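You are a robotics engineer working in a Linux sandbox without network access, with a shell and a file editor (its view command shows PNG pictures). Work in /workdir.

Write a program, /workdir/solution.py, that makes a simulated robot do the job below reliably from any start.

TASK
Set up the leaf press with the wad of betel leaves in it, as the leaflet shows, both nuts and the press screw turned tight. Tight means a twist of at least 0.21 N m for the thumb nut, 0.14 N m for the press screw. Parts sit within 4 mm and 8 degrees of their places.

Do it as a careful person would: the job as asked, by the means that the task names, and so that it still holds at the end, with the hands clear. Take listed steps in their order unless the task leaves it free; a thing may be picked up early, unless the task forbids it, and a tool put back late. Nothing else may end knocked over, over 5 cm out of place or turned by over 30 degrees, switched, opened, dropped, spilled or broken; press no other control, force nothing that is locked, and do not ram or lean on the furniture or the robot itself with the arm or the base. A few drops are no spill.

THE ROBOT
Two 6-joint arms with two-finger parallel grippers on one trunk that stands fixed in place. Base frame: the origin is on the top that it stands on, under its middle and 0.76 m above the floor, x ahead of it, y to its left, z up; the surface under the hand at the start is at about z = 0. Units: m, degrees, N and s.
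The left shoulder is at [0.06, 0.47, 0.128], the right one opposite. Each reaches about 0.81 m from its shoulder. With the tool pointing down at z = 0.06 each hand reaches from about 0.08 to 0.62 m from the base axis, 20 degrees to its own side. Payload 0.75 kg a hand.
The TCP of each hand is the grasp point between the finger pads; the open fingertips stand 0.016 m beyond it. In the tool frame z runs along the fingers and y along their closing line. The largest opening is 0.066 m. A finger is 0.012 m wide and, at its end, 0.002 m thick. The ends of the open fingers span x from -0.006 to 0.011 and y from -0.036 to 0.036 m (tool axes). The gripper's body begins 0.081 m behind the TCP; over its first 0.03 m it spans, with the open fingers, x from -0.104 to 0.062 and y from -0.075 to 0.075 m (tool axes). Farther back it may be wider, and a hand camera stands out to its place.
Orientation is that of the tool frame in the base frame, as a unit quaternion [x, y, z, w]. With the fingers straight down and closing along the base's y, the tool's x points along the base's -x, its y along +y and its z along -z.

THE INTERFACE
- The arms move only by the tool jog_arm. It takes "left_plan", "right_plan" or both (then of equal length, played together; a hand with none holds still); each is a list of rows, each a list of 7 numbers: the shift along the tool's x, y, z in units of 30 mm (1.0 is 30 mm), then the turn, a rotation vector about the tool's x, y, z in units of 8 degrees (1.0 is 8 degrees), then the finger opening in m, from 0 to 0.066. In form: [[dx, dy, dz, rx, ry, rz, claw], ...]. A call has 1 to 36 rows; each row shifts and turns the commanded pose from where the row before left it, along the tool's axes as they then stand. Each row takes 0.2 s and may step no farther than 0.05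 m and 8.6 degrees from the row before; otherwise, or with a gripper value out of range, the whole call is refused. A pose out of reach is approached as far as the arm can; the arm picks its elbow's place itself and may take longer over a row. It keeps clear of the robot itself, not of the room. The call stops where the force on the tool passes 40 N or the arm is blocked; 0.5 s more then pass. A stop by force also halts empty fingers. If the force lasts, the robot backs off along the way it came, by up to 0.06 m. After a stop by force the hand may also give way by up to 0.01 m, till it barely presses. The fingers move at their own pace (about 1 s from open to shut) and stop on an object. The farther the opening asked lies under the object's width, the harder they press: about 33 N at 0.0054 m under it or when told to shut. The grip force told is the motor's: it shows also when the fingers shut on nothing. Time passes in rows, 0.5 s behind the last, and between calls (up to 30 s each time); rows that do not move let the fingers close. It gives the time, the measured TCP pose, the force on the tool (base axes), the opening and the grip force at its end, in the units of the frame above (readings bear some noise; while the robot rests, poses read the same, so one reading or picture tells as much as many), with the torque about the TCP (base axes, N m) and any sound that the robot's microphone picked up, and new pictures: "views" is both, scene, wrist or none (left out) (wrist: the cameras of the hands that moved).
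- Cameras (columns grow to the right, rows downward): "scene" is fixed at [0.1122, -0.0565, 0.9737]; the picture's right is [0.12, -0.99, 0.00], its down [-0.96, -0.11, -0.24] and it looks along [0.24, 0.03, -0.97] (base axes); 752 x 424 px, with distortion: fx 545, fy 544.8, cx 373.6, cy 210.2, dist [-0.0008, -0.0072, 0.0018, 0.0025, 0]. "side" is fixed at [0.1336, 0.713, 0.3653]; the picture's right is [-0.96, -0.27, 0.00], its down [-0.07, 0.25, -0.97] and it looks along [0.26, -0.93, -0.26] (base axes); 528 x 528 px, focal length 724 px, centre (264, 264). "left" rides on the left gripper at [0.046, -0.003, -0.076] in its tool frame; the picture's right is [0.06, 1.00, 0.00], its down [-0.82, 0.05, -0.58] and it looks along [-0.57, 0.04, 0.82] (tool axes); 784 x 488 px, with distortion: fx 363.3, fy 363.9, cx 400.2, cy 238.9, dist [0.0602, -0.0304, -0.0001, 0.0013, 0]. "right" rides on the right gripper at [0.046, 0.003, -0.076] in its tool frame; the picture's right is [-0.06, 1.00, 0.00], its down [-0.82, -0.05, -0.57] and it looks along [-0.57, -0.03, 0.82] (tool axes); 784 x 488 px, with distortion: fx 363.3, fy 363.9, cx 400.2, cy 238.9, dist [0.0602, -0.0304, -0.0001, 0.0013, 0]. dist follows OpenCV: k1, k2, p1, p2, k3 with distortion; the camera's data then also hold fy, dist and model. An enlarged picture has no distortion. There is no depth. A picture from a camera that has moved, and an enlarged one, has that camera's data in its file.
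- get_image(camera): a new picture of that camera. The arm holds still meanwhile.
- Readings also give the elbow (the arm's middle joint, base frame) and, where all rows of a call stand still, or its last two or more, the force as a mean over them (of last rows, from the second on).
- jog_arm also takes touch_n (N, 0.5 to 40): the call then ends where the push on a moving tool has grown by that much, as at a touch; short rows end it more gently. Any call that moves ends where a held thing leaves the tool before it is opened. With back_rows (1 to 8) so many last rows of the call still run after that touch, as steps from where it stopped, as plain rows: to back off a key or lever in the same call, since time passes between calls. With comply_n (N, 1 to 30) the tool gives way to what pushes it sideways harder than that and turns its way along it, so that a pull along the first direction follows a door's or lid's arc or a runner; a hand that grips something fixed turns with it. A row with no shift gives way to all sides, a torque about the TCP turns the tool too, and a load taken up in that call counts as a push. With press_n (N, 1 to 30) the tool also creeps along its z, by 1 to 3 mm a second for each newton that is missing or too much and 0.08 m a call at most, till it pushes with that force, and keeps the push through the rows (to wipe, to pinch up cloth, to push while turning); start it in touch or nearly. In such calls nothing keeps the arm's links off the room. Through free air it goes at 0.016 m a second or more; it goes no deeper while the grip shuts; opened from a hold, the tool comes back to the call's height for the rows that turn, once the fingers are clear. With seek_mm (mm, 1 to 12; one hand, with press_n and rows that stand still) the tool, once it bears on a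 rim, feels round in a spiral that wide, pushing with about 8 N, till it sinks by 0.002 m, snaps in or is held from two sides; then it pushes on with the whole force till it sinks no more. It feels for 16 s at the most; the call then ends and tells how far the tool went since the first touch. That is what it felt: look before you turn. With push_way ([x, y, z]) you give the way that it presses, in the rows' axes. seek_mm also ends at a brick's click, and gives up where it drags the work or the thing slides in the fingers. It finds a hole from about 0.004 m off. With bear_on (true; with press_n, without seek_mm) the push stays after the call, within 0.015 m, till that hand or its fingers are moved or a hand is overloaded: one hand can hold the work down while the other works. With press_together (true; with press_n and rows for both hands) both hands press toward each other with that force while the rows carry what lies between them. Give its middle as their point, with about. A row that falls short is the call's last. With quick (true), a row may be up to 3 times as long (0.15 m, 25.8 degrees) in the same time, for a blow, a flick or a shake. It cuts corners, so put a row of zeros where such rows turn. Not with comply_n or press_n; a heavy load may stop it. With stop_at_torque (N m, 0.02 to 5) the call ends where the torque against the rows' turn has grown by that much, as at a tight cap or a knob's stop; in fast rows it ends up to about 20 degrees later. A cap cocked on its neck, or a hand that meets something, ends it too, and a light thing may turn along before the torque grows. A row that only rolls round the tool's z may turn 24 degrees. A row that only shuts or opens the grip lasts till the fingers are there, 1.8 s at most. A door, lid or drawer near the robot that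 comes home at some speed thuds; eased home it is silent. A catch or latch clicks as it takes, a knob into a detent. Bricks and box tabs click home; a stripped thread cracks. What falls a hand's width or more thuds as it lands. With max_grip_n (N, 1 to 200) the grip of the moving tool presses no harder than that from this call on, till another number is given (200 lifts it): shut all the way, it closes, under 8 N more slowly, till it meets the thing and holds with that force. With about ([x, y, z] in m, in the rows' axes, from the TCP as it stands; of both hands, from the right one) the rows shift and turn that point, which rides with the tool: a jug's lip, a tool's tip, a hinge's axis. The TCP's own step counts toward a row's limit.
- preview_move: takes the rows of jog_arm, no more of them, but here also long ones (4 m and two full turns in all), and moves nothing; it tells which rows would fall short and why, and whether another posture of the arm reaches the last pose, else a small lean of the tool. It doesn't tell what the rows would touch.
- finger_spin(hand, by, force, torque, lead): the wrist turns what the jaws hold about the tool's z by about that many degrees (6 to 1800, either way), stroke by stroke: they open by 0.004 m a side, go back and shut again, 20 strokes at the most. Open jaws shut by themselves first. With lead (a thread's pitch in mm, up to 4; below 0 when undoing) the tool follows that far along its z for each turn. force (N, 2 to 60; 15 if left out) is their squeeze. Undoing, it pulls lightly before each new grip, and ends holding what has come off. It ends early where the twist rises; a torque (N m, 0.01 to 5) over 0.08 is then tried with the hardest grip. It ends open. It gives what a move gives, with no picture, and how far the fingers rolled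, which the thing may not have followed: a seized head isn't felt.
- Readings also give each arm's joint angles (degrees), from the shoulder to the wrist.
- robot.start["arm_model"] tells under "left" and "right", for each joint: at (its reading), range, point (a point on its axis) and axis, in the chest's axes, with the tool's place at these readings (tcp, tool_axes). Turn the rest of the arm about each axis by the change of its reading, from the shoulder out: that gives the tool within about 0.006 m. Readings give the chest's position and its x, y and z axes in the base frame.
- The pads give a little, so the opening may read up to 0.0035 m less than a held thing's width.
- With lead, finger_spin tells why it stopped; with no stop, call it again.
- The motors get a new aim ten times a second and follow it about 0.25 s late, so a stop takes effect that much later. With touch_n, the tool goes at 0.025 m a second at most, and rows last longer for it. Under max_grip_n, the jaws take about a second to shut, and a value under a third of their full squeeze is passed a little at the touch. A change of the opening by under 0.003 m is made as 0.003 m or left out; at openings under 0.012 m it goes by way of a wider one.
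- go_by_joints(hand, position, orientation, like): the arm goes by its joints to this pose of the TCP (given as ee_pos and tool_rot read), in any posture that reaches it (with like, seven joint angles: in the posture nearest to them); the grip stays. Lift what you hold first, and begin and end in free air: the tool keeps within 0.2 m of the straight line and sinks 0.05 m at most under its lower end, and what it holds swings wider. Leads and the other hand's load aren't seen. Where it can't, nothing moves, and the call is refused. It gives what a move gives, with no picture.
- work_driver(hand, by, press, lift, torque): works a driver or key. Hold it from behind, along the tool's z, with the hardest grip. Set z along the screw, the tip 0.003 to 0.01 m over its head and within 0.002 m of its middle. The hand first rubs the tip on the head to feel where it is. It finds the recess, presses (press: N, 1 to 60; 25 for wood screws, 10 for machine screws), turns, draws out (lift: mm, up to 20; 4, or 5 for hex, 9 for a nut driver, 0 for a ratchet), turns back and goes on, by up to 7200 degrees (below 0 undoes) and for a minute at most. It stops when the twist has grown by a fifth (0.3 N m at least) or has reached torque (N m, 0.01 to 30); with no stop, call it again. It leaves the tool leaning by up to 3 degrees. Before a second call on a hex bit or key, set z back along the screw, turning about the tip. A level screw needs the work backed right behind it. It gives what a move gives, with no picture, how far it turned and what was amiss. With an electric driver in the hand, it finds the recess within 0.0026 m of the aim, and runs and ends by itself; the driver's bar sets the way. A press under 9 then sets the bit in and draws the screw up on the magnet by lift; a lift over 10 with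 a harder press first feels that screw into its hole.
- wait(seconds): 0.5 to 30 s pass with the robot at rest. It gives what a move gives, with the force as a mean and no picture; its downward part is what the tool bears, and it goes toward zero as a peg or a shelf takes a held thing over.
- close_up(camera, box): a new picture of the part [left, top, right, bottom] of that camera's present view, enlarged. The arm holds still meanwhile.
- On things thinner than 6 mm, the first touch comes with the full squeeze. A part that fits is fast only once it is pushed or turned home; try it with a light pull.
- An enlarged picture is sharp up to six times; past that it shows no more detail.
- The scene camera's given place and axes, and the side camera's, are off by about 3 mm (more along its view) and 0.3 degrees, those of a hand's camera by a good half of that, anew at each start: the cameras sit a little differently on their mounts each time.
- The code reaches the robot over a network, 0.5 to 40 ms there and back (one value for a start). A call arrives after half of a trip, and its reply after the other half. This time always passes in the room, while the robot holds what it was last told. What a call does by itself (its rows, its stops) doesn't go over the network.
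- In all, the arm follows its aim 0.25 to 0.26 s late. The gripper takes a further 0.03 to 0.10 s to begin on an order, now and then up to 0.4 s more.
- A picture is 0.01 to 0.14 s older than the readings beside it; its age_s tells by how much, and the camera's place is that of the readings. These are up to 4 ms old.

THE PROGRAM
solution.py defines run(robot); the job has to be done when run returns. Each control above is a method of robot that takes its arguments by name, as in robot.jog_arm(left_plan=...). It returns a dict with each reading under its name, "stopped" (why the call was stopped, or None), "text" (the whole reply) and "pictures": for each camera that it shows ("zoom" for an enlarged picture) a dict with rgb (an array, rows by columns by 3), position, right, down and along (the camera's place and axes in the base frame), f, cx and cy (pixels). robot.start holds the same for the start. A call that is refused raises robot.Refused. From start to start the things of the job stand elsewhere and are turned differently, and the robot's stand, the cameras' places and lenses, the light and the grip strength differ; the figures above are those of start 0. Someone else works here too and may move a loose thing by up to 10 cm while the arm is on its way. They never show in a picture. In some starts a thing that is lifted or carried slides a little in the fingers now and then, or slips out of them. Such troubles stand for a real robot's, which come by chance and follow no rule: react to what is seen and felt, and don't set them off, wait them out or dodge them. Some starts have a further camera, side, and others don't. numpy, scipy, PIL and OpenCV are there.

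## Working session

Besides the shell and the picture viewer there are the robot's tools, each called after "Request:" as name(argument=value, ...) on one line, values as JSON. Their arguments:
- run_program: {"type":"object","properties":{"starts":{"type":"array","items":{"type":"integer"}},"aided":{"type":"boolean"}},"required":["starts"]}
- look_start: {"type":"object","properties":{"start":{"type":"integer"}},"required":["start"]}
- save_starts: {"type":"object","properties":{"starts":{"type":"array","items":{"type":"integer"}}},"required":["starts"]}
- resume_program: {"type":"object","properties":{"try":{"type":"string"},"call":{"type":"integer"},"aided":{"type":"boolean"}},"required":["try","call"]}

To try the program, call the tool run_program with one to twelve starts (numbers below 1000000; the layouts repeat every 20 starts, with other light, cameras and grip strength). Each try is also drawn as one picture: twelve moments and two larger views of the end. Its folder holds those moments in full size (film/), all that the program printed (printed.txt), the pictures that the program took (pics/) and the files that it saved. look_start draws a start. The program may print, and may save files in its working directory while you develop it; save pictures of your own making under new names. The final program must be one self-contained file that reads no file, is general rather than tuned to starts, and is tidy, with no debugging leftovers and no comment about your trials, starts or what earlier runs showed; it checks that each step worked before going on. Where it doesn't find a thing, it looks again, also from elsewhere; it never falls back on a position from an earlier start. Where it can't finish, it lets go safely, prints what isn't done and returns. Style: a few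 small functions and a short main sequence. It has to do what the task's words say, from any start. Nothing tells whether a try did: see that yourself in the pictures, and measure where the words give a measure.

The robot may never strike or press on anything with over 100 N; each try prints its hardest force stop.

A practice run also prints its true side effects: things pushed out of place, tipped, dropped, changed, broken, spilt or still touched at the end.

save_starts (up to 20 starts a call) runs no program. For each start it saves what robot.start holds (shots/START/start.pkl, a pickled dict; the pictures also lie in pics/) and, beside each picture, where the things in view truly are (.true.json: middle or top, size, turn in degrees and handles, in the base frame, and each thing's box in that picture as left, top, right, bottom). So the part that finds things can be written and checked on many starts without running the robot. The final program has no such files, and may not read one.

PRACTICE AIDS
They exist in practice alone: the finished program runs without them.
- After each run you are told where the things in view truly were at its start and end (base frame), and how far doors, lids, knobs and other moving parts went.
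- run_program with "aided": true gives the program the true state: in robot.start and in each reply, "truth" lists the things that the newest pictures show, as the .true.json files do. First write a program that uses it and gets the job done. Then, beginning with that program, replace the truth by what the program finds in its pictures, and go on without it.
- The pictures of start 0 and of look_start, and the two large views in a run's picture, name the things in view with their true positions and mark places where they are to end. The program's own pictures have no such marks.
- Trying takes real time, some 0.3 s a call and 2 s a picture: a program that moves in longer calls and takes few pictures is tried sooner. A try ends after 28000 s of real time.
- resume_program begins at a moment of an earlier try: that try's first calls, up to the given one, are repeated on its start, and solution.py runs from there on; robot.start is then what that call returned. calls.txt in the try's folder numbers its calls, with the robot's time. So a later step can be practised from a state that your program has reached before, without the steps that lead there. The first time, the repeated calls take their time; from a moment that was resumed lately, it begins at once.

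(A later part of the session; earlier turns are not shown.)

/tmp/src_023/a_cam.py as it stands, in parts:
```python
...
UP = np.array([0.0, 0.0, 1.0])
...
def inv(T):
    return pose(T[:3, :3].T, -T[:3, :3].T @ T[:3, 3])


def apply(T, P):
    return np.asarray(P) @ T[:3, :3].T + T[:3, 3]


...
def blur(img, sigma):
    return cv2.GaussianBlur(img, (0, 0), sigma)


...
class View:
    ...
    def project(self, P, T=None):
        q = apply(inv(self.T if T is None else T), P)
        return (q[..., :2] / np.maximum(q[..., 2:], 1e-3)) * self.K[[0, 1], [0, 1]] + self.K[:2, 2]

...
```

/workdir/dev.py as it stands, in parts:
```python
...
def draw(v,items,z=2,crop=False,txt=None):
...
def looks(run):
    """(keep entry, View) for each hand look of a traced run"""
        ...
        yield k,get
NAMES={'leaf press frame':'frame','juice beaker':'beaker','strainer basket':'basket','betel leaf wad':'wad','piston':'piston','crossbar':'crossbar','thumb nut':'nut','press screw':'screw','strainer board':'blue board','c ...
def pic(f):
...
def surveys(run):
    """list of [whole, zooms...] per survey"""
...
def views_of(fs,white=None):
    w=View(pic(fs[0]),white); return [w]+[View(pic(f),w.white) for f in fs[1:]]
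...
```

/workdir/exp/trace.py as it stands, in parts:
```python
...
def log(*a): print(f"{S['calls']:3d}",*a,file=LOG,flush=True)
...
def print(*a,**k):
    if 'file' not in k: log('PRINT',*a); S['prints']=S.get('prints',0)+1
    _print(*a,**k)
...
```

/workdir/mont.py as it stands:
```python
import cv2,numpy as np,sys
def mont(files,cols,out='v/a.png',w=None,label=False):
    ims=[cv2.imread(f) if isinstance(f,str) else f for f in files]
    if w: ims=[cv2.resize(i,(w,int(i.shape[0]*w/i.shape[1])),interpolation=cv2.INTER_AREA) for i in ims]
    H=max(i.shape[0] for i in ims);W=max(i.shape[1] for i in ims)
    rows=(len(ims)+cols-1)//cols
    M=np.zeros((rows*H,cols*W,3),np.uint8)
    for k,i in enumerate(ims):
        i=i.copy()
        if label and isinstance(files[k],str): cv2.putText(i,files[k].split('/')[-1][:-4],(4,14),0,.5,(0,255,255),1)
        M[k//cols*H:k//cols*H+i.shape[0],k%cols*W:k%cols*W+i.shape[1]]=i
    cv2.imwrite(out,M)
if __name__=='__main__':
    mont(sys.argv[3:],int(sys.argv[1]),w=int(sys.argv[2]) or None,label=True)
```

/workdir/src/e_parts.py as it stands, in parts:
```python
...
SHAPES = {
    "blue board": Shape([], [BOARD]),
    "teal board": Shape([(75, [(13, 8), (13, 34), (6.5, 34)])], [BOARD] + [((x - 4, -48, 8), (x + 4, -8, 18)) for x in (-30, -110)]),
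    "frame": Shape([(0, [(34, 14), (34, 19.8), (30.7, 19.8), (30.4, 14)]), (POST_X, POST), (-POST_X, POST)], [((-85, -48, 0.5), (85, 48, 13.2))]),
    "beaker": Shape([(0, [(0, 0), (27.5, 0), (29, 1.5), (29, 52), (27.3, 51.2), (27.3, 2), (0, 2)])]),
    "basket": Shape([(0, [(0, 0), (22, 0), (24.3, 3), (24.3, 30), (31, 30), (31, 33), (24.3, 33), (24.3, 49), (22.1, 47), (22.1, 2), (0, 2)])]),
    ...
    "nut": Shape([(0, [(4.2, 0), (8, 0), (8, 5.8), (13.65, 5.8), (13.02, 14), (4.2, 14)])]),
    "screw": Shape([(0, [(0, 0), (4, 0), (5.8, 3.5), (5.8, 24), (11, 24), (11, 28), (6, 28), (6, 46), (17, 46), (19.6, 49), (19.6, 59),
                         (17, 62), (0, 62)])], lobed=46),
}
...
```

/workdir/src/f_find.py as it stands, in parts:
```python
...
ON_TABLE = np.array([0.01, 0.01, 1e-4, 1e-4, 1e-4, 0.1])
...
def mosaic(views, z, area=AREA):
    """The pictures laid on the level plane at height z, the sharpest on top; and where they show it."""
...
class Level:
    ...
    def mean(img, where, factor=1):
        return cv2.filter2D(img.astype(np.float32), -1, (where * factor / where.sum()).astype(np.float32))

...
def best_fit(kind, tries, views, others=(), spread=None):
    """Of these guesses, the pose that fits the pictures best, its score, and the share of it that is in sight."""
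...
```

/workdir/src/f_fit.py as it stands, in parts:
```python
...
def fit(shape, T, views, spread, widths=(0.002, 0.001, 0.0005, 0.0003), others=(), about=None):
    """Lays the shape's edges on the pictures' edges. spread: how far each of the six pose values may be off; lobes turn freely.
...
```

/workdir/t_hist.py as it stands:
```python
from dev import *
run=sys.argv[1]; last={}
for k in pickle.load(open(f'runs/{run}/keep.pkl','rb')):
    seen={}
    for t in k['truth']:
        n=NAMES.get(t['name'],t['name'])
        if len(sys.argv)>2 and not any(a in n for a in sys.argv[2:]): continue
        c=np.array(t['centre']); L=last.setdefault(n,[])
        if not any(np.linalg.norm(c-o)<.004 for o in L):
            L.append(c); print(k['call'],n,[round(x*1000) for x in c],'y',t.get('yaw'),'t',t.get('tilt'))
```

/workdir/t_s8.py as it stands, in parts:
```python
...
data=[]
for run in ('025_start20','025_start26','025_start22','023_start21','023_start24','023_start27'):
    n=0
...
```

```bash
cd /workdir && SKIP="travel" W=200 ./lg 025_start36 9 140 | grep -v "look l look_at learnt\|look r look_at learnt" | head -80; ./py t_hist.py 025_start36 beaker sugar
```

```text
  9    search survey frame 0.51 0.14 0.10 0.09 best [304.3 -109.3 -0.0] t0 y81 
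  9  survey begin frame [301, -105, 72] y-99 t0; beaker [232, 90, 34] y-41 t0; basket [335, 36, 30] y83 t18; wad [409, 74, 17] y31 t0; piston [354, 125, 30] y179 t0; crossbar [205, -331, 19] y-10 t9; 
  9    search begin crossbar 0.68 0.40 0.13 0.07 best [210.9 -337.2 6.4] t10 y170 
  9    search begin basket 0.62 0.26 0.24 0.13 best [338.5 38.2 5.1] t18 y-0 
  9    search begin beaker 0.66 0.31 0.26 0.11 best [237.2 86.2 -2.0] t1 y-0 
  9    search begin piston 0.56 0.24 0.16 0.15 best [362.5 122.2 3.1] t22 y-2 
  9    search begin wad 0.16 0.13 0.11 0.08 best [410.7 69.4 5.4] t0 y-0 
  9    search begin screw 0.20 0.17 0.16 0.15 best [471.4 -218.3 23.0] t76 y13 
  9    search begin nut 0.85 0.70 0.32 0.27 best [514.7 -252.8 5.7] t1 y-0 
  9    search begin nut 0.70 0.32 0.27 0.23 best [271.4 -257.5 4.3] t3 y-0 
  9 === MOUNT beaker t 8 cpu 23s
 15    fit confirm basket 0.51/0.59 [-1.7 1.0 2.0][0.6 0.9 -0.0] 
 15    fit confirm piston 0.22/0.92 [-4.5 -2.5 4.3][-6.1 5.1 -1.8] 
 15  inspect beaker 0.41 0.41 0.31 0.18 best [234.5 85.6 7.3] t1 y-1 lost: []
 15  route beaker right lean 15 h39 SEAT 0.3s
 20   look r approach learnt [-5.5 -1.9 -1.0][-0.0 0.3 -0.0] | beaker [232, 90, 34] y-41 t0
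 20    fit approach beaker 0.40/1.00 [-0.5 0.7 -1.7][-1.8 0.6 0.3] 
 31   ease left -1.4 [0.5 3.8 2.6][0.8 -0.1 0.1] 27.8/1.3/0 19.3/2.3/2 13.1/1.6/-1 8.1/0.7/3 1.7/1.3/-1 0.3/1.8/-0 -0.3/4.1/-1 4.3/2.0/-1 7.1/2.9/-1 3.8/3.6/1 -1.4/4.4/2
 33   fingers clasp 0 -> 56.4 13.0 [0.9 -0.4 -0.1][-0.1 -0.1 -0.3]
 34   look r check_hand learnt [0.4 0.2 0.0][-0.0 0.0 -0.0] | beaker [234, 90, 34] y-41 t0
 34    fit check_hand beaker 0.42/0.81 [0.5 -1.9 0.8][-0.9 1.5 0.2] loose
 34    fit check_hand beaker 0.37/0.80 [1.2 -2.0 0.1][-0.5 1.9 0.3] 
 35  route beaker right lean 16 h36 stand [115.0 85.3 0.0] t0 y0 2.3s
 37   look r check_hand learnt [0.3 -0.3 0.2][0.0 0.1 -0.1] | beaker [116, 86, 45] y-6 t1
 37    fit check_hand beaker 0.51/0.80 [-0.3 0.0 0.2][-0.0 -0.3 0.0] 
 38   ease left 0.3 [-1.5 0.9 -0.3][0.1 0.3 0.0] 0.3/1.8/1
 39   look r check_hand learnt [-0.0 -0.0 0.4][0.0 -0.0 0.0] | beaker [114, 89, 40] y-6 t1
 39    fit check_hand beaker 0.50/0.81 [-0.1 -0.0 0.1][0.0 -0.1 0.0] 
 42   ease left 0.8 [0.3 -0.4 -0.8][-0.1 -0.1 0.0] 7.1/1.3/1 3.7/1.6/2 0.8/0.5/3
 46   ease left 2.8 [-0.8 -1.5 -2.8][-0.5 0.1 0.0] 3.5/0.5/3 3.2/1.2/6 3.1/1.4/7 2.8/1.7/8
 48   fingers let_go 66 -> 66.0 0.1 [1.8 0.9 0.0][0.3 -0.6 -0.0]
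 54  inspect beaker 0.47 0.47 0.46 0.19 best [117.0 85.1 -1.1] t1 y-1 lost: []
 54  route beaker right lean 0 h38 SEAT 0.3s
 57   look r approach learnt [0.6 -1.4 0.4][-0.1 -0.3 -0.3] | beaker [114, 91, 26] y-6 t0
 57    fit approach beaker 0.36/1.00 [1.7 2.8 -2.2][2.8 0.3 0.1] 
 67   ease left -0.5 [-0.8 0.0 0.5][-0.1 0.4 0.0] 18.4/3.2/0 12.7/2.1/1 9.4/0.9/2 4.5/1.0/3 -1.3/1.3/2 8.1/1.3/-3 1.4/1.7/2 0.5/1.7/2 7.0/0.7/-3 -0.5/0.8/2
 69   fingers clasp 0 -> 57.5 12.8 [0.2 0.3 0.1][-0.0 -0.0 -0.0]
 70   look r check_hand learnt [-0.2 0.4 0.2][-0.0 -0.1 -0.0] | beaker [114, 89, 26] y-6 t0
 70    fit check_hand beaker 0.40/0.87 [0.2 -1.5 0.8][0.3 1.6 -0.0] loose
 70    fit check_hand beaker 0.35/0.87 [0.5 -1.6 0.2][0.5 1.8 -0.1] 
 71  route beaker right lean 3 h36 SEAT 0.0s
 72    ! jog_arm {} {'stopped': 'stopped in row 1 (right hand): the held thing left the tool; the commanded pose is now the measured one'}
 72 PRINT Trying again: the beaker left the fingers.
 74   fingers back_off 36 -> 36.6 0.0 [-0.0 -1.9 -2.7][-0.6 0.1 0.0]
 83    search survey frame 0.51 0.14 0.10 0.09 best [304.3 -109.3 -0.0] t0 y81 
 83  survey sightings frame [301, -105, 72] y-99 t0; beaker [89, 172, 29] y17 t90; basket [335, 36, 30] y83 t18; wad [409, 74, 17] y31 t0; piston [354, 125, 30] y179 t0; crossbar [205, -331, 19] y-10 
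 83    search sightings beaker 0.35 0.28 0.22 0.20 best [254.6 193.4 39.8] t99 y94 
 87    fit confirm piston 0.29/0.58 [-5.6 -3.6 3.7][-8.1 11.6 -1.3] 
 87  inspect beaker 0.16 0.14 0.13 0.13 best [294.5 181.5 28.3] t97 y2 lost: ['beaker']
 92    fit confirm basket 0.56/0.51 [0.3 -1.0 0.6][-0.7 -0.5 -0.1] 
 92    fit confirm nut 0.54/1.00 [-1.1 0.7 3.2][1.3 -0.4 0.2] 
 92  inspect beaker 0.18 0.16 0.15 0.13 best [302.9 -102.8 0.3] t21 y-3 lost: ['beaker']
 92    search sightings beaker 0.27 0.24 0.24 0.22 best [451.7 -379.6 4.3] t13 y1 
 96    fit confirm nut 0.68/0.60 [-1.3 0.7 3.5][1.0 -1.1 0.0] 
 96  inspect beaker 0.21 0.20 0.18 0.17 best [470.4 -409.9 3.5] t15 y1 lost: ['beaker']
 96    search sightings beaker 0.27 0.24 0.22 0.22 best [451.7 -379.6 4.3] t13 y1 
100    fit confirm nut 0.67/0.54 [-0.9 -0.5 0.6][-0.6 -0.5 -0.0] 
100  inspect beaker 0.22 0.20 0.18 0.17 best [470.4 -409.9 3.1] t15 y2 lost: ['beaker']
100    search sightings beaker 0.27 0.24 0.22 0.22 best [451.7 -379.6 4.3] t13 y1 
104    fit confirm nut 0.67/0.63 [-1.2 -0.6 0.7][-0.5 0.2 -0.0] 
104  inspect beaker 0.22 0.19 0.19 0.18 best [473.6 -409.8 2.6] t17 y-0 lost: ['beaker']
106    search sightings beaker 0.36 0.25 0.21 0.20 best [146.6 -288.3 18.6] t94 y-83 
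110    fit confirm crossbar 0.54/0.81 [-0.8 1.6 4.4][0.2 1.1 -0.5] 
110    fit confirm nut 0.67/1.00 [0.7 1.0 0.1][1.1 0.3 0.0] 
110  inspect beaker 0.24 0.23 0.22 0.15 best [142.1 -288.7 24.9] t91 y-73 lost: ['beaker']
112    search sightings beaker 0.29 0.26 0.25 0.21 best [425.4 -210.7 2.0] t6 y-0 
116    fit confirm screw 0.13/1.00 [1.7 -1.3 -6.4][-7.1 -9.8 0.0] 
116    search inspect screw 0.59 0.20 0.16 0.15 best [406.0 -193.4 67.2] t180 y163 
116    fit confirm nut 0.71/1.00 [2.1 1.6 -2.6][1.1 1.6 0.0] 
116    fit confirm nut 0.66/1.00 [-1.1 -0.2 0.3][0.9 0.9 -0.0] 
116  inspect beaker 0.22 0.21 0.19 0.18 best [409.0 -204.6 3.3] t11 y-0 lost: ['beaker']
118    search sightings beaker 0.25 0.22 0.20 0.18 best [635.7 -434.1 37.3] t85 y-88 -> None
120    search sightings beaker 0.25 0.23 0.22 0.21 best [338.6 24.1 3.0] t15 y-1 
124    fit confirm blue board 0.45/0.42 [0.2 1.0 0.0][-0.0 -0.0 -0.2] 
124    fit confirm frame 0.37/0.57 [-0.1 -1.6 0.2][0.0 -0.0 0.1] 
124    fit confirm basket 0.46/0.91 [-0.5 0.9 -1.0][0.9 1.1 -0.7] 
124    fit confirm piston 0.52/0.81 [-0.9 2.3 0.5][2.0 8.6 0.3] 
124  inspect beaker 0.22 0.15 0.15 0.14 best [331.2 22.3 5.8] t7 y1 lost: ['beaker']
128    search sightings beaker 0.32 0.26 0.24 0.20 best [483.2 -82.5 18.0] t94 y1 
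132    fit confirm basket 0.43/0.96 [-1.2 0.6 -1.2][-1.0 0.5 0.1] 
11 beaker [232, 90, 34] y -41.0 t 0
11 steel cup of rock sugar [470, -405, 20] y -90.0 t 0
37 beaker [116, 86, 45] y -6.0 t 1
39 beaker [114, 89, 40] y -6.0 t 1
52 beaker [114, 91, 26] y -6.0 t 0
85 beaker [89, 172, 29] y 17.0 t 90
206 steel cup of rock sugar [489, -399, 20] y -88.0 t 0
```

```bash
cd /workdir && cat > t_tmp.py <<'E'
from dev import *
S=surveys('025_start36'); a=views_of(S[0]); b=views_of(S[1],a[0].white)
area=((-0.05,-0.56),(700,1120),0.001)
A,oa=mosaic(a,.015,area); Bm,ob=mosaic(b,.015,area)
change=np.log((blur(Bm,1.5)+15.0)/(blur(A,1.5)+15.0)); d=blur(abs(change-np.median(change[oa&ob],axis=0)).max(axis=2),3)
f=lambda x:np.ascontiguousarray(x.transpose(1,0,2)[::-1,::-1,::-1])
mont([f(Bm),f(np.dstack([np.clip(d*600,0,255).astype(np.uint8)]*3))],1)
E
./py t_tmp.py
```

```text
(no output)
```

View /workdir/v/a.png

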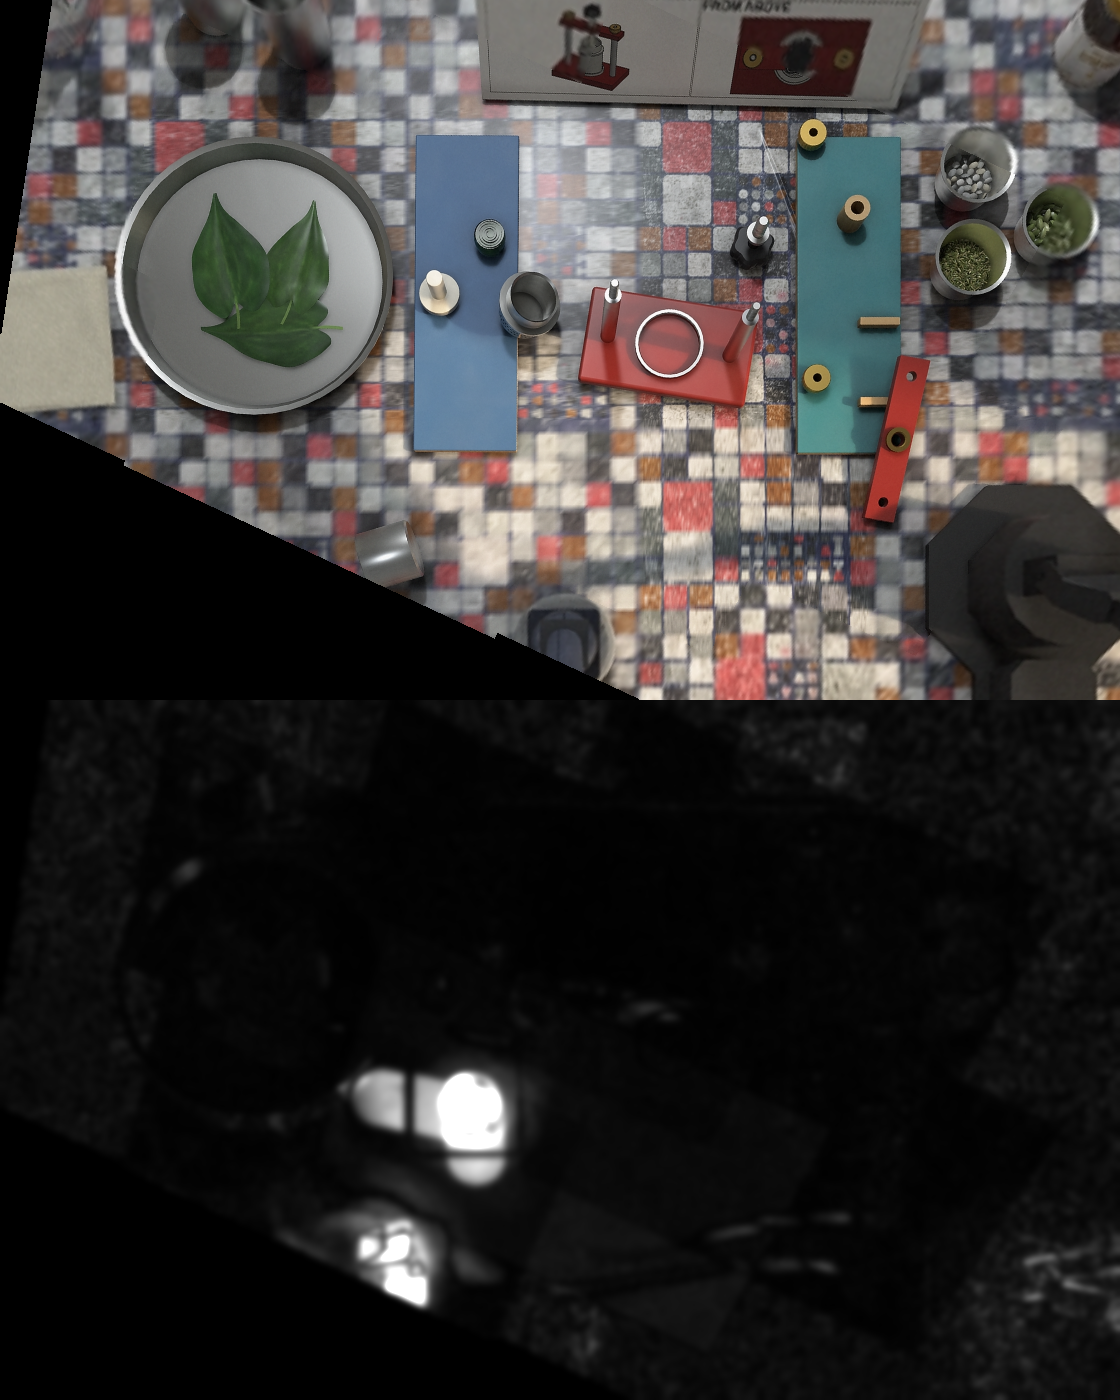

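```bash
cd /workdir && grep -n "MOUNT\|TIGHTEN\|PRINT\|END" runs/025_start33/log.txt | cut -d: -f2- | tail -12; n=$(grep "MOUNT nut" runs/025_start33/log.txt | tail -1 | awk '{print $1}'); SKIP="travel" W=200 ./lg 025_start33 $n $((n+75)) | grep -v "look_at learnt" | head -50
```

```text
500 === TIGHTEN nut
607 === TIGHTEN nut
646 === TIGHTEN nut
688 === TIGHTEN nut
727 === TIGHTEN nut
762 === MOUNT nut t 982 cpu 132s
811 PRINT Trying again: the nut isn't to be found.
887 PRINT Trying again: the nut isn't where it was.
896 PRINT Trying again: the nut isn't where it was.
905 PRINT Trying again: the nut isn't where it was.
914 PRINT Stopped: the nut isn't where it was. Not done: nut, screw
918 END cpu 250s mem 366
762    fit sits nut 0.44/0.97 [0.7 -0.7 1.6][0.8 6.5 0.1] 
762  sits nut True
762 === MOUNT nut t 982 cpu 132s
766    fit confirm screw 0.33/0.57 [-4.1 -2.8 -2.8][-0.8 0.7 0.1] 
766  inspect nut 0.43 0.33 0.23 0.21 best [177.3 -185.0 6.0] t53 y-2 lost: ['nut']
774    search survey frame 0.51 0.12 0.12 0.09 best [273.9 -54.3 -0.0] t0 y83 
774  survey sightings frame [277, -48, 72] y-97 t0; beaker [278, -49, 42] y-38 t0; basket [279, -49, 63] y7 t0; wad [280, -49, 51] y12 t0; piston [280, -50, 82] y-149 t0; crossbar [278, -49, 124] y-97
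774    search sightings nut 0.75 0.74 0.32 0.30 best [148.5 -271.6 17.7] t91 y-133 
778    fit confirm screw 0.35/0.45 [2.0 0.5 -2.1][0.2 -0.6 -0.4] 
778  inspect nut 0.35 0.33 0.16 0.16 best [148.8 -268.3 11.2] t83 y-22 lost: ['nut']
782  inspect nut 0.29 0.29 0.21 0.21 best [301.6 -40.6 18.0] t91 y-82 lost: ['nut']
782    search sightings nut 0.33 0.32 0.32 0.32 best [328.6 -361.1 17.8] t85 y-98 -> None
782    search sightings nut 0.33 0.32 0.32 0.32 best [328.6 -361.1 17.8] t85 y-98 -> None
782    search sightings nut 0.33 0.32 0.32 0.32 best [328.6 -361.1 17.8] t85 y-98 -> None
784    search sightings nut 0.26 0.23 0.20 0.19 best [452.5 -320.9 5.5] t3 y0 -> None
786    search sightings nut 0.39 0.34 0.29 0.27 best [334.9 -354.3 6.1] t22 y-2 -> None
788    search sightings nut 0.35 0.33 0.31 0.31 best [302.2 -347.9 10.8] t44 y5 -> None
790    search sightings nut 0.35 0.29 0.28 0.28 best [123.0 -111.5 13.0] t31 y-1 -> None
794    search sightings nut 0.29 0.27 0.26 0.26 best [460.3 -248.5 21.1] t82 y165 -> None
797    search sightings nut 0.32 0.28 0.25 0.20 best [111.0 -14.4 11.3] t40 y-3 -> None
799    search sightings nut 0.33 0.29 0.27 0.19 best [341.3 -232.7 17.3] t92 y-163 -> None
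801    search sightings nut 0.30 0.26 0.23 0.22 best [539.1 -211.2 16.4] t90 y-71 -> None
803    search sightings nut 0.46 0.43 0.26 0.21 best [200.5 424.9 16.2] t98 y-37 
804    ! jog_arm {} {'left hand out of reach, approached as far as the arm can': "row 14 (row 14: the arm would meet the robot's body; short by 0.004 m and 0.0 degrees)"}
805   look l look_at NOT learnt [0.0 0.0 0.0][0.0 0.0 0.0] | nut [183, -175, 11] y162 t50; nut [270, -110, 134] y-139 t0
806    ! jog_arm {} {'left hand out of reach, approached as far as the arm can': "row 1 (row 1: the arm would meet the robot's body; short by 0.006 m and 6.0 degrees)"}
807   look l look_at NOT learnt [0.0 0.0 0.0][0.0 0.0 0.0] | nut [183, -175, 11] y162 t50; nut [270, -110, 134] y-139 t0
807  inspect nut 0.38 0.35 0.26 0.10 best [220.5 427.0 16.4] t109 y-35 lost: ['nut']
808    ! jog_arm {} {'left hand out of reach, approached as far as the arm can': "row 1 (row 1: the arm would meet the robot's body; short by 0.004 m and 5.0 degrees)"}
809   look l look_at NOT learnt [0.0 0.0 0.0][0.0 0.0 0.0] | nut [183, -175, 11] y162 t50; nut [270, -110, 134] y-139 t0
809    search sightings nut 0.18 0.14 0.14 0.14 best [84.2 349.6 10.3] t40 y5 -> None
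810    ! jog_arm {} {'left hand out of reach, approached as far as the arm can': "row 1 (row 1: the arm would meet the robot's body; short by 0.028 m and 7.0 degrees)"}
811   look l look_at NOT learnt [0.0 0.0 0.0][0.0 0.0 0.0] | nut [183, -175, 11] y162 t50; nut [270, -110, 134] y-139 t0
811    search sightings nut 0.16 0.14 0.14 0.14 best [77.8 345.4 0.5] t27 y-0 -> None
811 PRINT Trying again: the nut isn't to be found.
812    ! jog_arm {} {'left hand out of reach, approached as far as the arm can': "row 1 (row 1: the arm would meet the robot's body; short by 0.035 m and 3.0 degrees)"}
813   fingers back_off 35 -> 35.2 0.1 [-0.8 0.9 0.1][-0.0 0.1 0.2]
822    search survey frame 0.51 0.11 0.11 0.09 best [273.9 -54.2 -0.0] t0 y83 
822  survey sightings frame [277, -48, 72] y-97 t0; beaker [278, -49, 42] y-38 t0; basket [279, -49, 63] y7 t0; wad [280, -49, 51] y12 t0; piston [280, -50, 82] y-149 t0; crossbar [278, -49, 124] y-97
822    search sightings nut  -> None
826    fit confirm frame 0.41/0.49 [-0.2 -1.2 -0.1][-0.0 0.0 0.0] 
826  inspect nut 0.22 0.20 0.19 0.19 best [326.6 -1.5 17.6] t67 y-3 lost: ['nut']
826    search sightings nut 0.58 0.37 0.31 0.31 best [178.0 -183.9 10.8] t51 y-2 
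831  inspect nut 0.47 0.47 0.25 0.24 best [178.0 -185.1 6.9] t51 y-2 lost: []
831  route nut right lean 35 h7 SEAT 1.1s
833   look r approach learnt [0.3 -0.5 0.2][-0.1 -0.0 -0.1] | nut [183, -175, 11] y162 t50; nut [270, -110, 134] y-139 t0
833    fit approach nut 0.59/1.00 [-0.5 -0.0 0.9][-0.2 0.3 -0.3] 
```

```bash
cd /workdir && SKIP="travel" W=200 ./lg 025_start33 833 900 | grep -v "look_at learnt" | head -42; echo; SKIP="travel\|fingers\|ease\|look" W=170 ./lg 025_start33 585 692 | head -60
```

```text
833   look r approach learnt [0.3 -0.5 0.2][-0.1 -0.0 -0.1] | nut [183, -175, 11] y162 t50; nut [270, -110, 134] y-139 t0
833    fit approach nut 0.59/1.00 [-0.5 -0.0 0.9][-0.2 0.3 -0.3] 
840   ease left 0.4 [0.3 -0.3 -0.3][-0.1 0.0 0.5] 29.7/0.3/3 23.9/1.1/3 17.3/0.7/2 11.8/1.2/3 5.2/0.6/2 1.6/1.3/3 0.4/0.3/2
842   fingers clasp 0 -> 26.9 17.3 [1.3 0.6 -0.0][0.1 -0.3 0.4]
843   look r check_hand learnt [-0.0 -0.0 -0.0][-0.0 -0.0 0.0] | nut [184, -175, 11] y163 t49; nut [270, -110, 134] y-139 t0
843    fit check_hand nut 0.65/0.73 [0.4 -1.3 -0.0][0.0 -1.3 -0.1] 
844  route nut right lean 34 h7 SEAT 0.0s
846   look r check_hand learnt [0.2 0.3 -0.1][0.0 -0.0 0.0] | nut [283, 14, 176] y131 t0; nut [270, -110, 134] y-139 t0
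846    fit check_hand nut 0.74/0.73 [-0.2 -0.1 -0.0][0.2 -0.5 -0.3] 
850   ease left -1.6 [-0.5 0.3 1.6][0.0 -0.1 0.3] 8.9/1.1/3 2.6/0.6/2 1.6/0.6/3 -1.6/0.6/3
851   look r check_hand learnt [-0.2 -0.0 0.1][0.0 0.0 -0.0] | nut [285, 14, 160] y130 t0; nut [270, -110, 134] y-139 t0
851    fit check_hand nut 0.72/0.73 [0.0 0.1 0.0][-0.1 -0.0 0.1] 
853   ease left 0.1 [0.1 0.9 -0.1][0.3 -0.2 0.1] 3.4/0.4/2 0.1/0.9/2
862   ease left 1.9 [-0.6 -0.3 -1.9][-0.2 0.1 0.0] 4.5/1.7/5 3.8/2.5/6 2.4/0.6/7 2.3/0.5/7 2.3/0.5/7 2.4/0.5/10 2.3/0.5/9 2.2/0.5/9 1.9/0.7/11
866   ease left -0.8 [-1.7 -1.3 0.8][-0.5 0.5 0.1] 8.8/2.1/12 2.6/2.5/13 2.1/2.9/12 -0.8/2.1/11
868   fingers let_go 35 -> 35.2 0.0 [-0.0 -0.6 -0.2][-0.3 0.0 0.2]
873  inspect nut 0.26 0.23 0.20 0.19 best [305.5 38.9 21.3] t77 y-17 lost: ['nut']
881    search survey frame 0.50 0.12 0.11 0.09 best [273.9 -54.2 -0.0] t0 y83 
881  survey sightings frame [277, -48, 72] y-97 t0; beaker [278, -49, 42] y-38 t0; basket [279, -49, 63] y7 t0; wad [280, -49, 51] y12 t0; piston [280, -50, 82] y-149 t0; crossbar [278, -49, 124] y-97
881    search sightings nut 0.30 0.30 0.27 0.26 best [177.4 -6.8 17.5] t92 y-163 -> None
885    fit confirm frame 0.40/0.45 [-0.2 -1.2 -0.1][-0.0 0.0 -0.1] 
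885  inspect nut 0.66 0.26 0.22 0.21 best [281.9 7.8 140.3] t34 y84 lost: []
885  route nut left lean 20 h3 SEAT 1.1s
887   look l approach learnt [-0.1 0.4 -0.2][0.1 0.1 0.0] | nut [287, 16, 146] y119 t35; nut [270, -110, 134] y-139 t0
887    fit approach nut 0.63/1.00 [2.4 1.8 4.9][-3.8 -0.1 1.9] 
887 PRINT Trying again: the nut isn't where it was.
889   fingers back_off 50 -> 50.2 0.1 [-0.1 0.4 -0.0][0.1 0.1 0.1]
894  inspect nut 0.63 0.23 0.22 0.22 best [281.9 8.0 140.4] t34 y84 lost: []
894  route nut left lean 20 h3 SEAT 1.1s
896   look l approach learnt [-0.4 0.2 -0.1][0.1 0.1 -0.0] | nut [287, 16, 146] y119 t35; nut [270, -110, 134] y-139 t0
896    fit approach nut 0.62/1.00 [2.3 1.7 4.5][-3.1 -0.1 1.5] 
896 PRINT Trying again: the nut isn't where it was.
898   fingers back_off 50 -> 49.8 0.1 [0.7 0.4 -0.2][0.0 -0.0 0.1]

585   roll grip -15 J6 -151.5 twist -0.13 w40.3 F [2.4 3.6 0.7] [0.5 0.5 0.2] 
586    fit grip nut 0.54/0.94 [0.2 -0.2 -0.0][-0.0 -0.1 -0.0] 
589   roll wrench 2 J6 -150.7 twist 0.14 w26.7 F [1.6 1.0 0.3] [0.1 0.1 -0.0] 
590   roll wrench 2 J6 -148.3 twist 0.08 w26.4 F [-1.3 -1.8 0.6] [-0.3 -0.1 0.1] 
591   roll wrench 2 J6 -146.1 twist 0.03 w26.1 F [1.4 3.1 0.8] [0.2 0.3 -0.0] 
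592   roll wrench 2 J6 -144.3 twist 0.04 w25.9 F [0.0 -0.2 -0.6] [-0.3 -0.1 0.0] 
593   roll wrench 2 J6 -141.9 twist -0.01 w25.6 F [1.1 2.5 -0.3] [-0.0 0.1 -0.0] 
594   roll wrench 2 J6 -140.1 twist 0.09 w25.4 F [0.1 -0.6 0.2] [-0.6 -0.3 -0.2] 
595   roll wrench 2 J6 -138.5 twist 0.25 w25.2 F [-0.9 -1.8 -0.1] [-0.2 -0.0 0.0] 
596   roll wrench 2 J6 -136.7 twist 0.32 w25.2 F [1.2 1.4 -0.2] [-0.2 0.1 -0.0] 
597   roll wrench 2 J6 -135.1 twist 0.46 w25.4 F [1.9 1.3 0.0] [0.1 0.2 -0.0] 
603    fit sits nut 0.44/0.97 [0.5 -0.8 1.4][0.9 7.8 0.0] 
603  sits nut False
607  inspect nut 0.54 0.23 0.23 0.21 best [266.1 -115.7 127.3] t2 y84 lost: []
607 === TIGHTEN nut
609    fit approach nut 0.73/0.92 [0.2 -0.2 0.8][-0.2 -1.3 0.0] 
610   roll grip -55 J6 -141.5 twist -0.08 w40.3 F [-1.7 -2.8 -0.2] [1.2 0.0 -0.1] 
611    fit grip nut 0.42/0.95 [0.4 0.0 1.2][-0.1 0.0 0.0] 
620    ! jog_arm {'stop_at_torque': 0.1} {'stopped': 'stopped in row 3 (right hand): the torque grew by the amount asked; the commanded pose is now the measured one'}
620   roll tighten 284 J6 -136.0 twist -0.16 w25.4 F [-0.4 -1.2 1.0] [-1.1 -0.0 0.0] STOP
623   roll grip -15 J6 -151.1 twist -0.10 w40.3 F [1.8 0.7 -1.0] [-0.3 0.3 0.0] 
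624    fit grip nut 0.48/0.96 [0.1 0.0 -0.3][0.0 -0.2 -0.0] 
628   roll wrench 2 J6 -150.3 twist 0.08 w26.7 F [2.7 4.2 0.5] [-0.2 -0.1 0.0] 
629   roll wrench 2 J6 -148.1 twist 0.07 w26.4 F [1.8 2.8 -0.5] [-0.4 -0.2 0.1] 
630   roll wrench 2 J6 -146.1 twist 0.07 w26.3 F [0.8 0.5 0.4] [-0.4 -0.1 0.0] 
631   roll wrench 2 J6 -143.8 twist 0.05 w25.9 F [0.1 1.6 -0.7] [-0.3 0.2 -0.1] 
632   roll wrench 2 J6 -141.6 twist -0.01 w25.6 F [0.9 0.7 0.3] [-0.1 -0.0 -0.0] 
633   roll wrench 2 J6 -139.8 twist 0.10 w25.4 F [0.8 1.1 -0.1] [-0.2 0.1 -0.0] 
634   roll wrench 2 J6 -138.3 twist 0.21 w25.2 F [2.1 3.3 -0.1] [-0.1 -0.0 0.0] 
635   roll wrench 2 J6 -136.4 twist 0.31 w25.2 F [1.3 2.1 -0.3] [-0.2 -0.2 -0.2] 
636   roll wrench 2 J6 -134.7 twist 0.42 w25.4 F [-1.0 -1.1 0.3] [-0.3 -0.0 0.0] 
642    fit sits nut 0.43/0.97 [0.2 -0.8 1.0][0.2 7.0 0.2] 
642  sits nut False
646  inspect nut 0.53 0.23 0.23 0.22 best [266.0 -115.7 127.5] t1 y85 lost: []
646 === TIGHTEN nut
648    fit approach nut 0.72/0.95 [0.4 -0.1 0.5][-0.3 -0.7 0.0] 
649   roll grip -58 J6 -141.2 twist -0.06 w40.3 F [-1.4 -3.5 -0.3] [0.6 1.5 -0.3] 
650    fit grip nut 0.42/0.96 [0.4 0.1 1.1][-0.1 -0.0 0.0] 
660    ! jog_arm {'stop_at_torque': 0.1} {'stopped': 'stopped in row 3 (right hand): the torque grew by the amount asked; the commanded pose is now the measured one'}
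660   roll tighten 284 J6 -135.4 twist -0.20 w25.4 F [-0.2 0.6 0.7] [0.1 0.3 0.0] STOP
663   roll grip -15 J6 -151.3 twist -0.08 w40.2 F [2.0 4.0 1.2] [0.3 0.5 0.1] 
664    fit grip nut 0.53/0.97 [-0.0 0.2 -0.5][0.1 -0.3 -0.0] 
668   roll wrench 2 J6 -150.9 twist 0.14 w26.7 F [0.2 1.6 -0.2] [-0.3 -0.1 0.0] 
669   roll wrench 2 J6 -149.1 twist 0.12 w26.5 F [-1.4 -0.7 0.5] [-0.5 -0.2 0.2] 
670   roll wrench 2 J6 -146.5 twist 0.05 w26.3 F [0.3 0.9 -0.3] [-0.2 0.2 -0.0] 
671   roll wrench 2 J6 -144.6 twist 0.07 w26.1 F [1.3 1.5 0.6] [-0.2 -0.0 0.0] 
672   roll wrench 2 J6 -142.7 twist 0.06 w25.7 F [1.4 4.4 0.1] [-0.1 0.3 -0.1] 
673   roll wrench 2 J6 -140.7 twist 0.03 w25.4 F [0.2 2.3 -0.2] [-0.3 0.1 0.0] 
674   roll wrench 2 J6 -138.7 twist 0.15 w25.1 F [0.8 3.7 -1.0] [-0.2 0.1 0.1] 
675   roll wrench 2 J6 -137.2 twist 0.26 w25.1 F [0.7 3.1 0.1] [-0.0 0.3 0.2] 
676   roll wrench 2 J6 -135.2 twist 0.39 w25.2 F [0.9 2.0 0.5] [-0.4 -0.0 0.0] 
677   roll wrench 2 J6 -133.1 twist 0.39 w25.4 F [-0.6 1.4 0.2] [-0.7 -0.2 -0.2] 
678   roll wrench 2 J6 -131.7 twist 0.44 w25.5 F [1.9 1.4 0.1] [0.1 0.2 -0.0] 
684    fit sits nut 0.43/0.96 [0.4 -1.1 2.0][-0.1 9.4 0.1] 
684  sits nut False
688  inspect nut 0.54 0.23 0.22 0.21 best [266.0 -115.6 127.3] t2 y85 lost: []
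688 === TIGHTEN nut
690    fit approach nut 0.75/0.94 [0.2 -0.3 0.6][-0.4 -1.0 0.0] 
691   roll grip -62 J6 -141.2 twist -0.08 w40.4 F [-4.3 -7.0 -2.7] [0.6 -0.1 -0.1] 
692    fit grip nut 0.43/0.96 [0.6 0.0 1.4][-0.1 0.0 0.0] 
```

```bash
cd /workdir && sed -i 's/(6, 46), (17, 46), (19.6, 49), (19.6, 59),/(6, 46), (17.6, 46), (20.35, 49), (20.35, 59),/; s/(17, 62), (0, 62)\])\], lobed=46)/(17.6, 62), (0, 62)])], lobed=46)/' src/e_parts.py && cat > t_stud.py <<'E'
from dev import *
class Detail:
    lobed=np.inf
    def __init__(s,shape,c,r): s.shape,s.middle,s.r=shape,c,r
    def edges(s,eye,sp):
        P,t=s.shape.edges(eye,sp/2); k=np.linalg.norm(P-s.middle,axis=1)<s.r; return P[k],t[k]
ims=[]; E=[]
for run in ['025_start%d'%i for i in (20,22,26,33)]+['023_start%d'%i for i in (21,23,24,25,27,28)]:
    for k,get in looks(run):
        if not k['held'] or k['held'][0]!='nut': continue
        tool=k['T']@inv(k['eye']); N=tool@k['held'][1]
        if N[2,3]<.14: continue
        F=[T for a,T in k['things'] if a=='frame'][0]; sx=np.sign(apply(inv(F),N[:3,3])[0]); c=np.array([.062*sx,0,.135])
        if np.linalg.norm((apply(F,c)-N[:3,3])[:2])>.01: continue
        v=get(); others=[(SHAPES[a],T) for a,T in k['things'] if a in('crossbar','nut')]+[(SHAPES['nut'],N)]
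        F1,s1,g1=best_fit('frame',[F],[v],others,ON_TABLE)
        F2,s2,g2=fit(Detail(SHAPES['frame'],c,.012),F1,[v],np.array([.003,.003,1e-4,1e-4,1e-4,1e-4]),(.001,.0005,.0003,.0002),others)
        tn=min([np.array(t['centre']) for t in k['truth'] if t['name']=='thumb nut'],key=lambda p:np.linalg.norm(p-N[:3,3]))
        tf=[t for t in k['truth'] if t['name']=='leaf press frame']
        if not tf: continue
        a=np.radians(tf[0]['yaw']); st=min([np.array(tf[0]['centre'][:2])+s*.062*np.array([np.cos(a),np.sin(a)]) for s in(1,-1)],key=lambda p:np.linalg.norm(p-tn[:2]))
        m=apply(N,UP*.007)[:2]; true=tn[:2]-st
        e1,e2=((m-apply(X,c)[:2]-true)*1000 for X in(F1,F2))
        E.append((np.linalg.norm(e1),np.linalg.norm(e2),s2,g2))
        print(run,k['call'],f'h{N[2,3]*1000-143:.0f} lean{np.degrees(np.arccos(-tool[2,2])):.0f} glob {s1:.2f}/{g1:.2f}',e1.round(1),f'loc {s2:.2f}/{g2:.2f}',e2.round(1))
        if run in('025_start33','023_start23','025_start20'):
            im=draw(v,[(Detail(SHAPES['frame'],c,.012),F1)],z=3); p=(v.project(apply(F1,c))*3).astype(int)
            ims.append(cv2.getRectSubPix(im,(400,400),(float(p[0]),float(p[1]+60))))
print(np.sqrt((np.array(E)**2).mean(0)))
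mont(ims[:12],4)
E
./py t_stud.py
```

```text
025_start20 317 h29 lean1 glob 0.39/0.38 [ 0.50  0.50] loc 0.46/0.70 [ 0.60  0.60]
025_start20 322 h12 lean1 glob 0.38/0.36 [ 1.10  0.00] loc 0.00/0.00 [ 1.10  0.00]
025_start20 454 h28 lean20 glob 0.20/0.22 [-0.30 -0.70] loc 0.00/0.00 [-0.30 -0.70]
025_start20 458 h11 lean20 glob 0.27/0.17 [-0.20 -0.00] loc 0.59/0.32 [-0.10  0.00]
025_start22 305 h27 lean1 glob 0.32/0.12 [-0.60  0.10] loc 0.55/0.57 [-0.80  0.60]
025_start22 311 h12 lean1 glob 0.32/0.09 [-0.40 -0.20] loc 0.00/0.00 [-0.40 -0.20]
025_start22 452 h27 lean19 glob 0.24/0.21 [ 0.50  0.20] loc 0.54/0.19 [ 0.40  0.10]
025_start22 455 h11 lean13 glob 0.42/0.24 [ 0.30  0.30] loc 0.29/0.21 [ 0.10 -0.20]
025_start26 279 h28 lean34 glob 0.14/0.21 [ 0.90 -0.60] loc 0.44/0.91 [ 0.70 -0.20]
025_start26 282 h12 lean33 glob 0.14/0.28 [ 0.90 -1.20] loc 0.35/0.91 [ 0.80 -0.90]
025_start26 420 h30 lean34 glob 0.00/0.00 [-1.80 -2.20] loc 0.37/0.93 [-0.60 -0.30]
025_start26 423 h12 lean34 glob 0.00/0.00 [-1.80 -1.50] loc 0.38/0.90 [-0.70 -1.10]
025_start33 247 h26 lean0 glob 0.44/0.43 [-0.40  0.30] loc 0.66/0.70 [-0.40  0.50]
025_start33 251 h12 lean0 glob 0.43/0.42 [-0.30  0.20] loc 0.00/0.00 [-0.30  0.20]
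025_start33 846 h27 lean33 glob 0.00/0.00 [-0.20 -1.10] loc 0.61/0.92 [-0.30 -0.10]
025_start33 851 h10 lean33 glob 0.00/0.00 [-0.10 -0.80] loc 0.54/0.90 [-0.20 -0.00]
023_start21 228 h28 lean1 glob 0.33/0.13 [ 1.00 -1.70] loc 0.43/0.61 [ 0.70 -1.40]
023_start21 232 h10 lean5 glob 0.31/0.09 [ 0.90 -1.70] loc 0.52/0.41 [ 0.60 -1.10]
023_start21 444 h21 lean45 glob 0.00/0.00 [ 0.20  0.30] loc 0.46/0.90 [ 0.00 -0.10]
023_start21 449 h12 lean45 glob 0.00/0.00 [ 0.30  0.50] loc 0.50/0.90 [ 0.30 -0.00]
023_start23 231 h29 lean20 glob 0.15/0.15 [ 0.50  0.00] loc 0.43/0.91 [ 0.50  0.10]
023_start23 235 h11 lean20 glob 0.15/0.26 [ 0.10 -0.10] loc 0.53/0.78 [ 0.40  0.10]
023_start24 297 h27 lean1 glob 0.32/0.12 [ 0.60  0.00] loc 0.63/0.78 [ 0.50  0.20]
023_start24 301 h11 lean1 glob 0.31/0.09 [ 1.10 -0.20] loc 0.43/0.15 [ 1.00 -0.10]
023_start24 429 h26 lean2 glob 0.31/0.16 [-0.70  0.00] loc 0.44/0.58 [-0.50  0.20]
023_start24 435 h12 lean0 glob 0.34/0.12 [-0.60 -0.50] loc 0.66/0.21 [-0.30 -0.10]
023_start25 229 h28 lean1 glob 0.24/0.11 [-0.20 -0.10] loc 0.55/0.74 [-0.10  0.10]
023_start25 232 h12 lean1 glob 0.24/0.08 [ 0.50 -0.20] loc 0.00/0.00 [ 0.50 -0.20]
023_start27 223 h28 lean1 glob 0.37/0.39 [ 0.30 -0.90] loc 0.49/0.76 [ 0.40 -0.60]
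023_start27 227 h12 lean1 glob 0.36/0.38 [ 0.30 -1.30] loc 0.00/0.00 [ 0.10 -0.90]
023_start27 544 h25 lean21 glob 0.00/0.00 [ 0.20 -3.20] loc 0.12/0.92 [-0.60 -5.20]
023_start27 548 h12 lean21 glob 0.07/0.04 [-2.30 -2.70] loc 0.40/0.84 [-2.10 -2.50]
023_start27 588 h-3 lean11 glob 0.44/0.34 [-1.20  2.20] loc 0.37/0.51 [-1.20  1.80]
023_start27 591 h25 lean20 glob 0.18/0.21 [ 0.50  1.50] loc 0.22/0.23 [ 0.20  1.30]
023_start27 594 h11 lean12 glob 0.38/0.25 [-1.60  0.50] loc 0.00/0.00 [-1.60  0.50]
023_start28 267 h27 lean1 glob 0.37/0.43 [ 0.50  0.70] loc 0.51/0.70 [ 0.70  0.70]
023_start28 271 h11 lean1 glob 0.38/0.40 [ 0.40  0.80] loc 0.00/0.00 [ 0.40  0.80]
023_start28 459 h26 lean20 glob 0.27/0.31 [ 0.80 -0.50] loc 0.00/0.00 [ 0.80 -0.50]
023_start28 463 h10 lean21 glob 0.28/0.28 [ 0.30 -0.60] loc 0.62/0.52 [ 0.10 -0.60]
[ 1.38  1.31  0.43  0.62]
```

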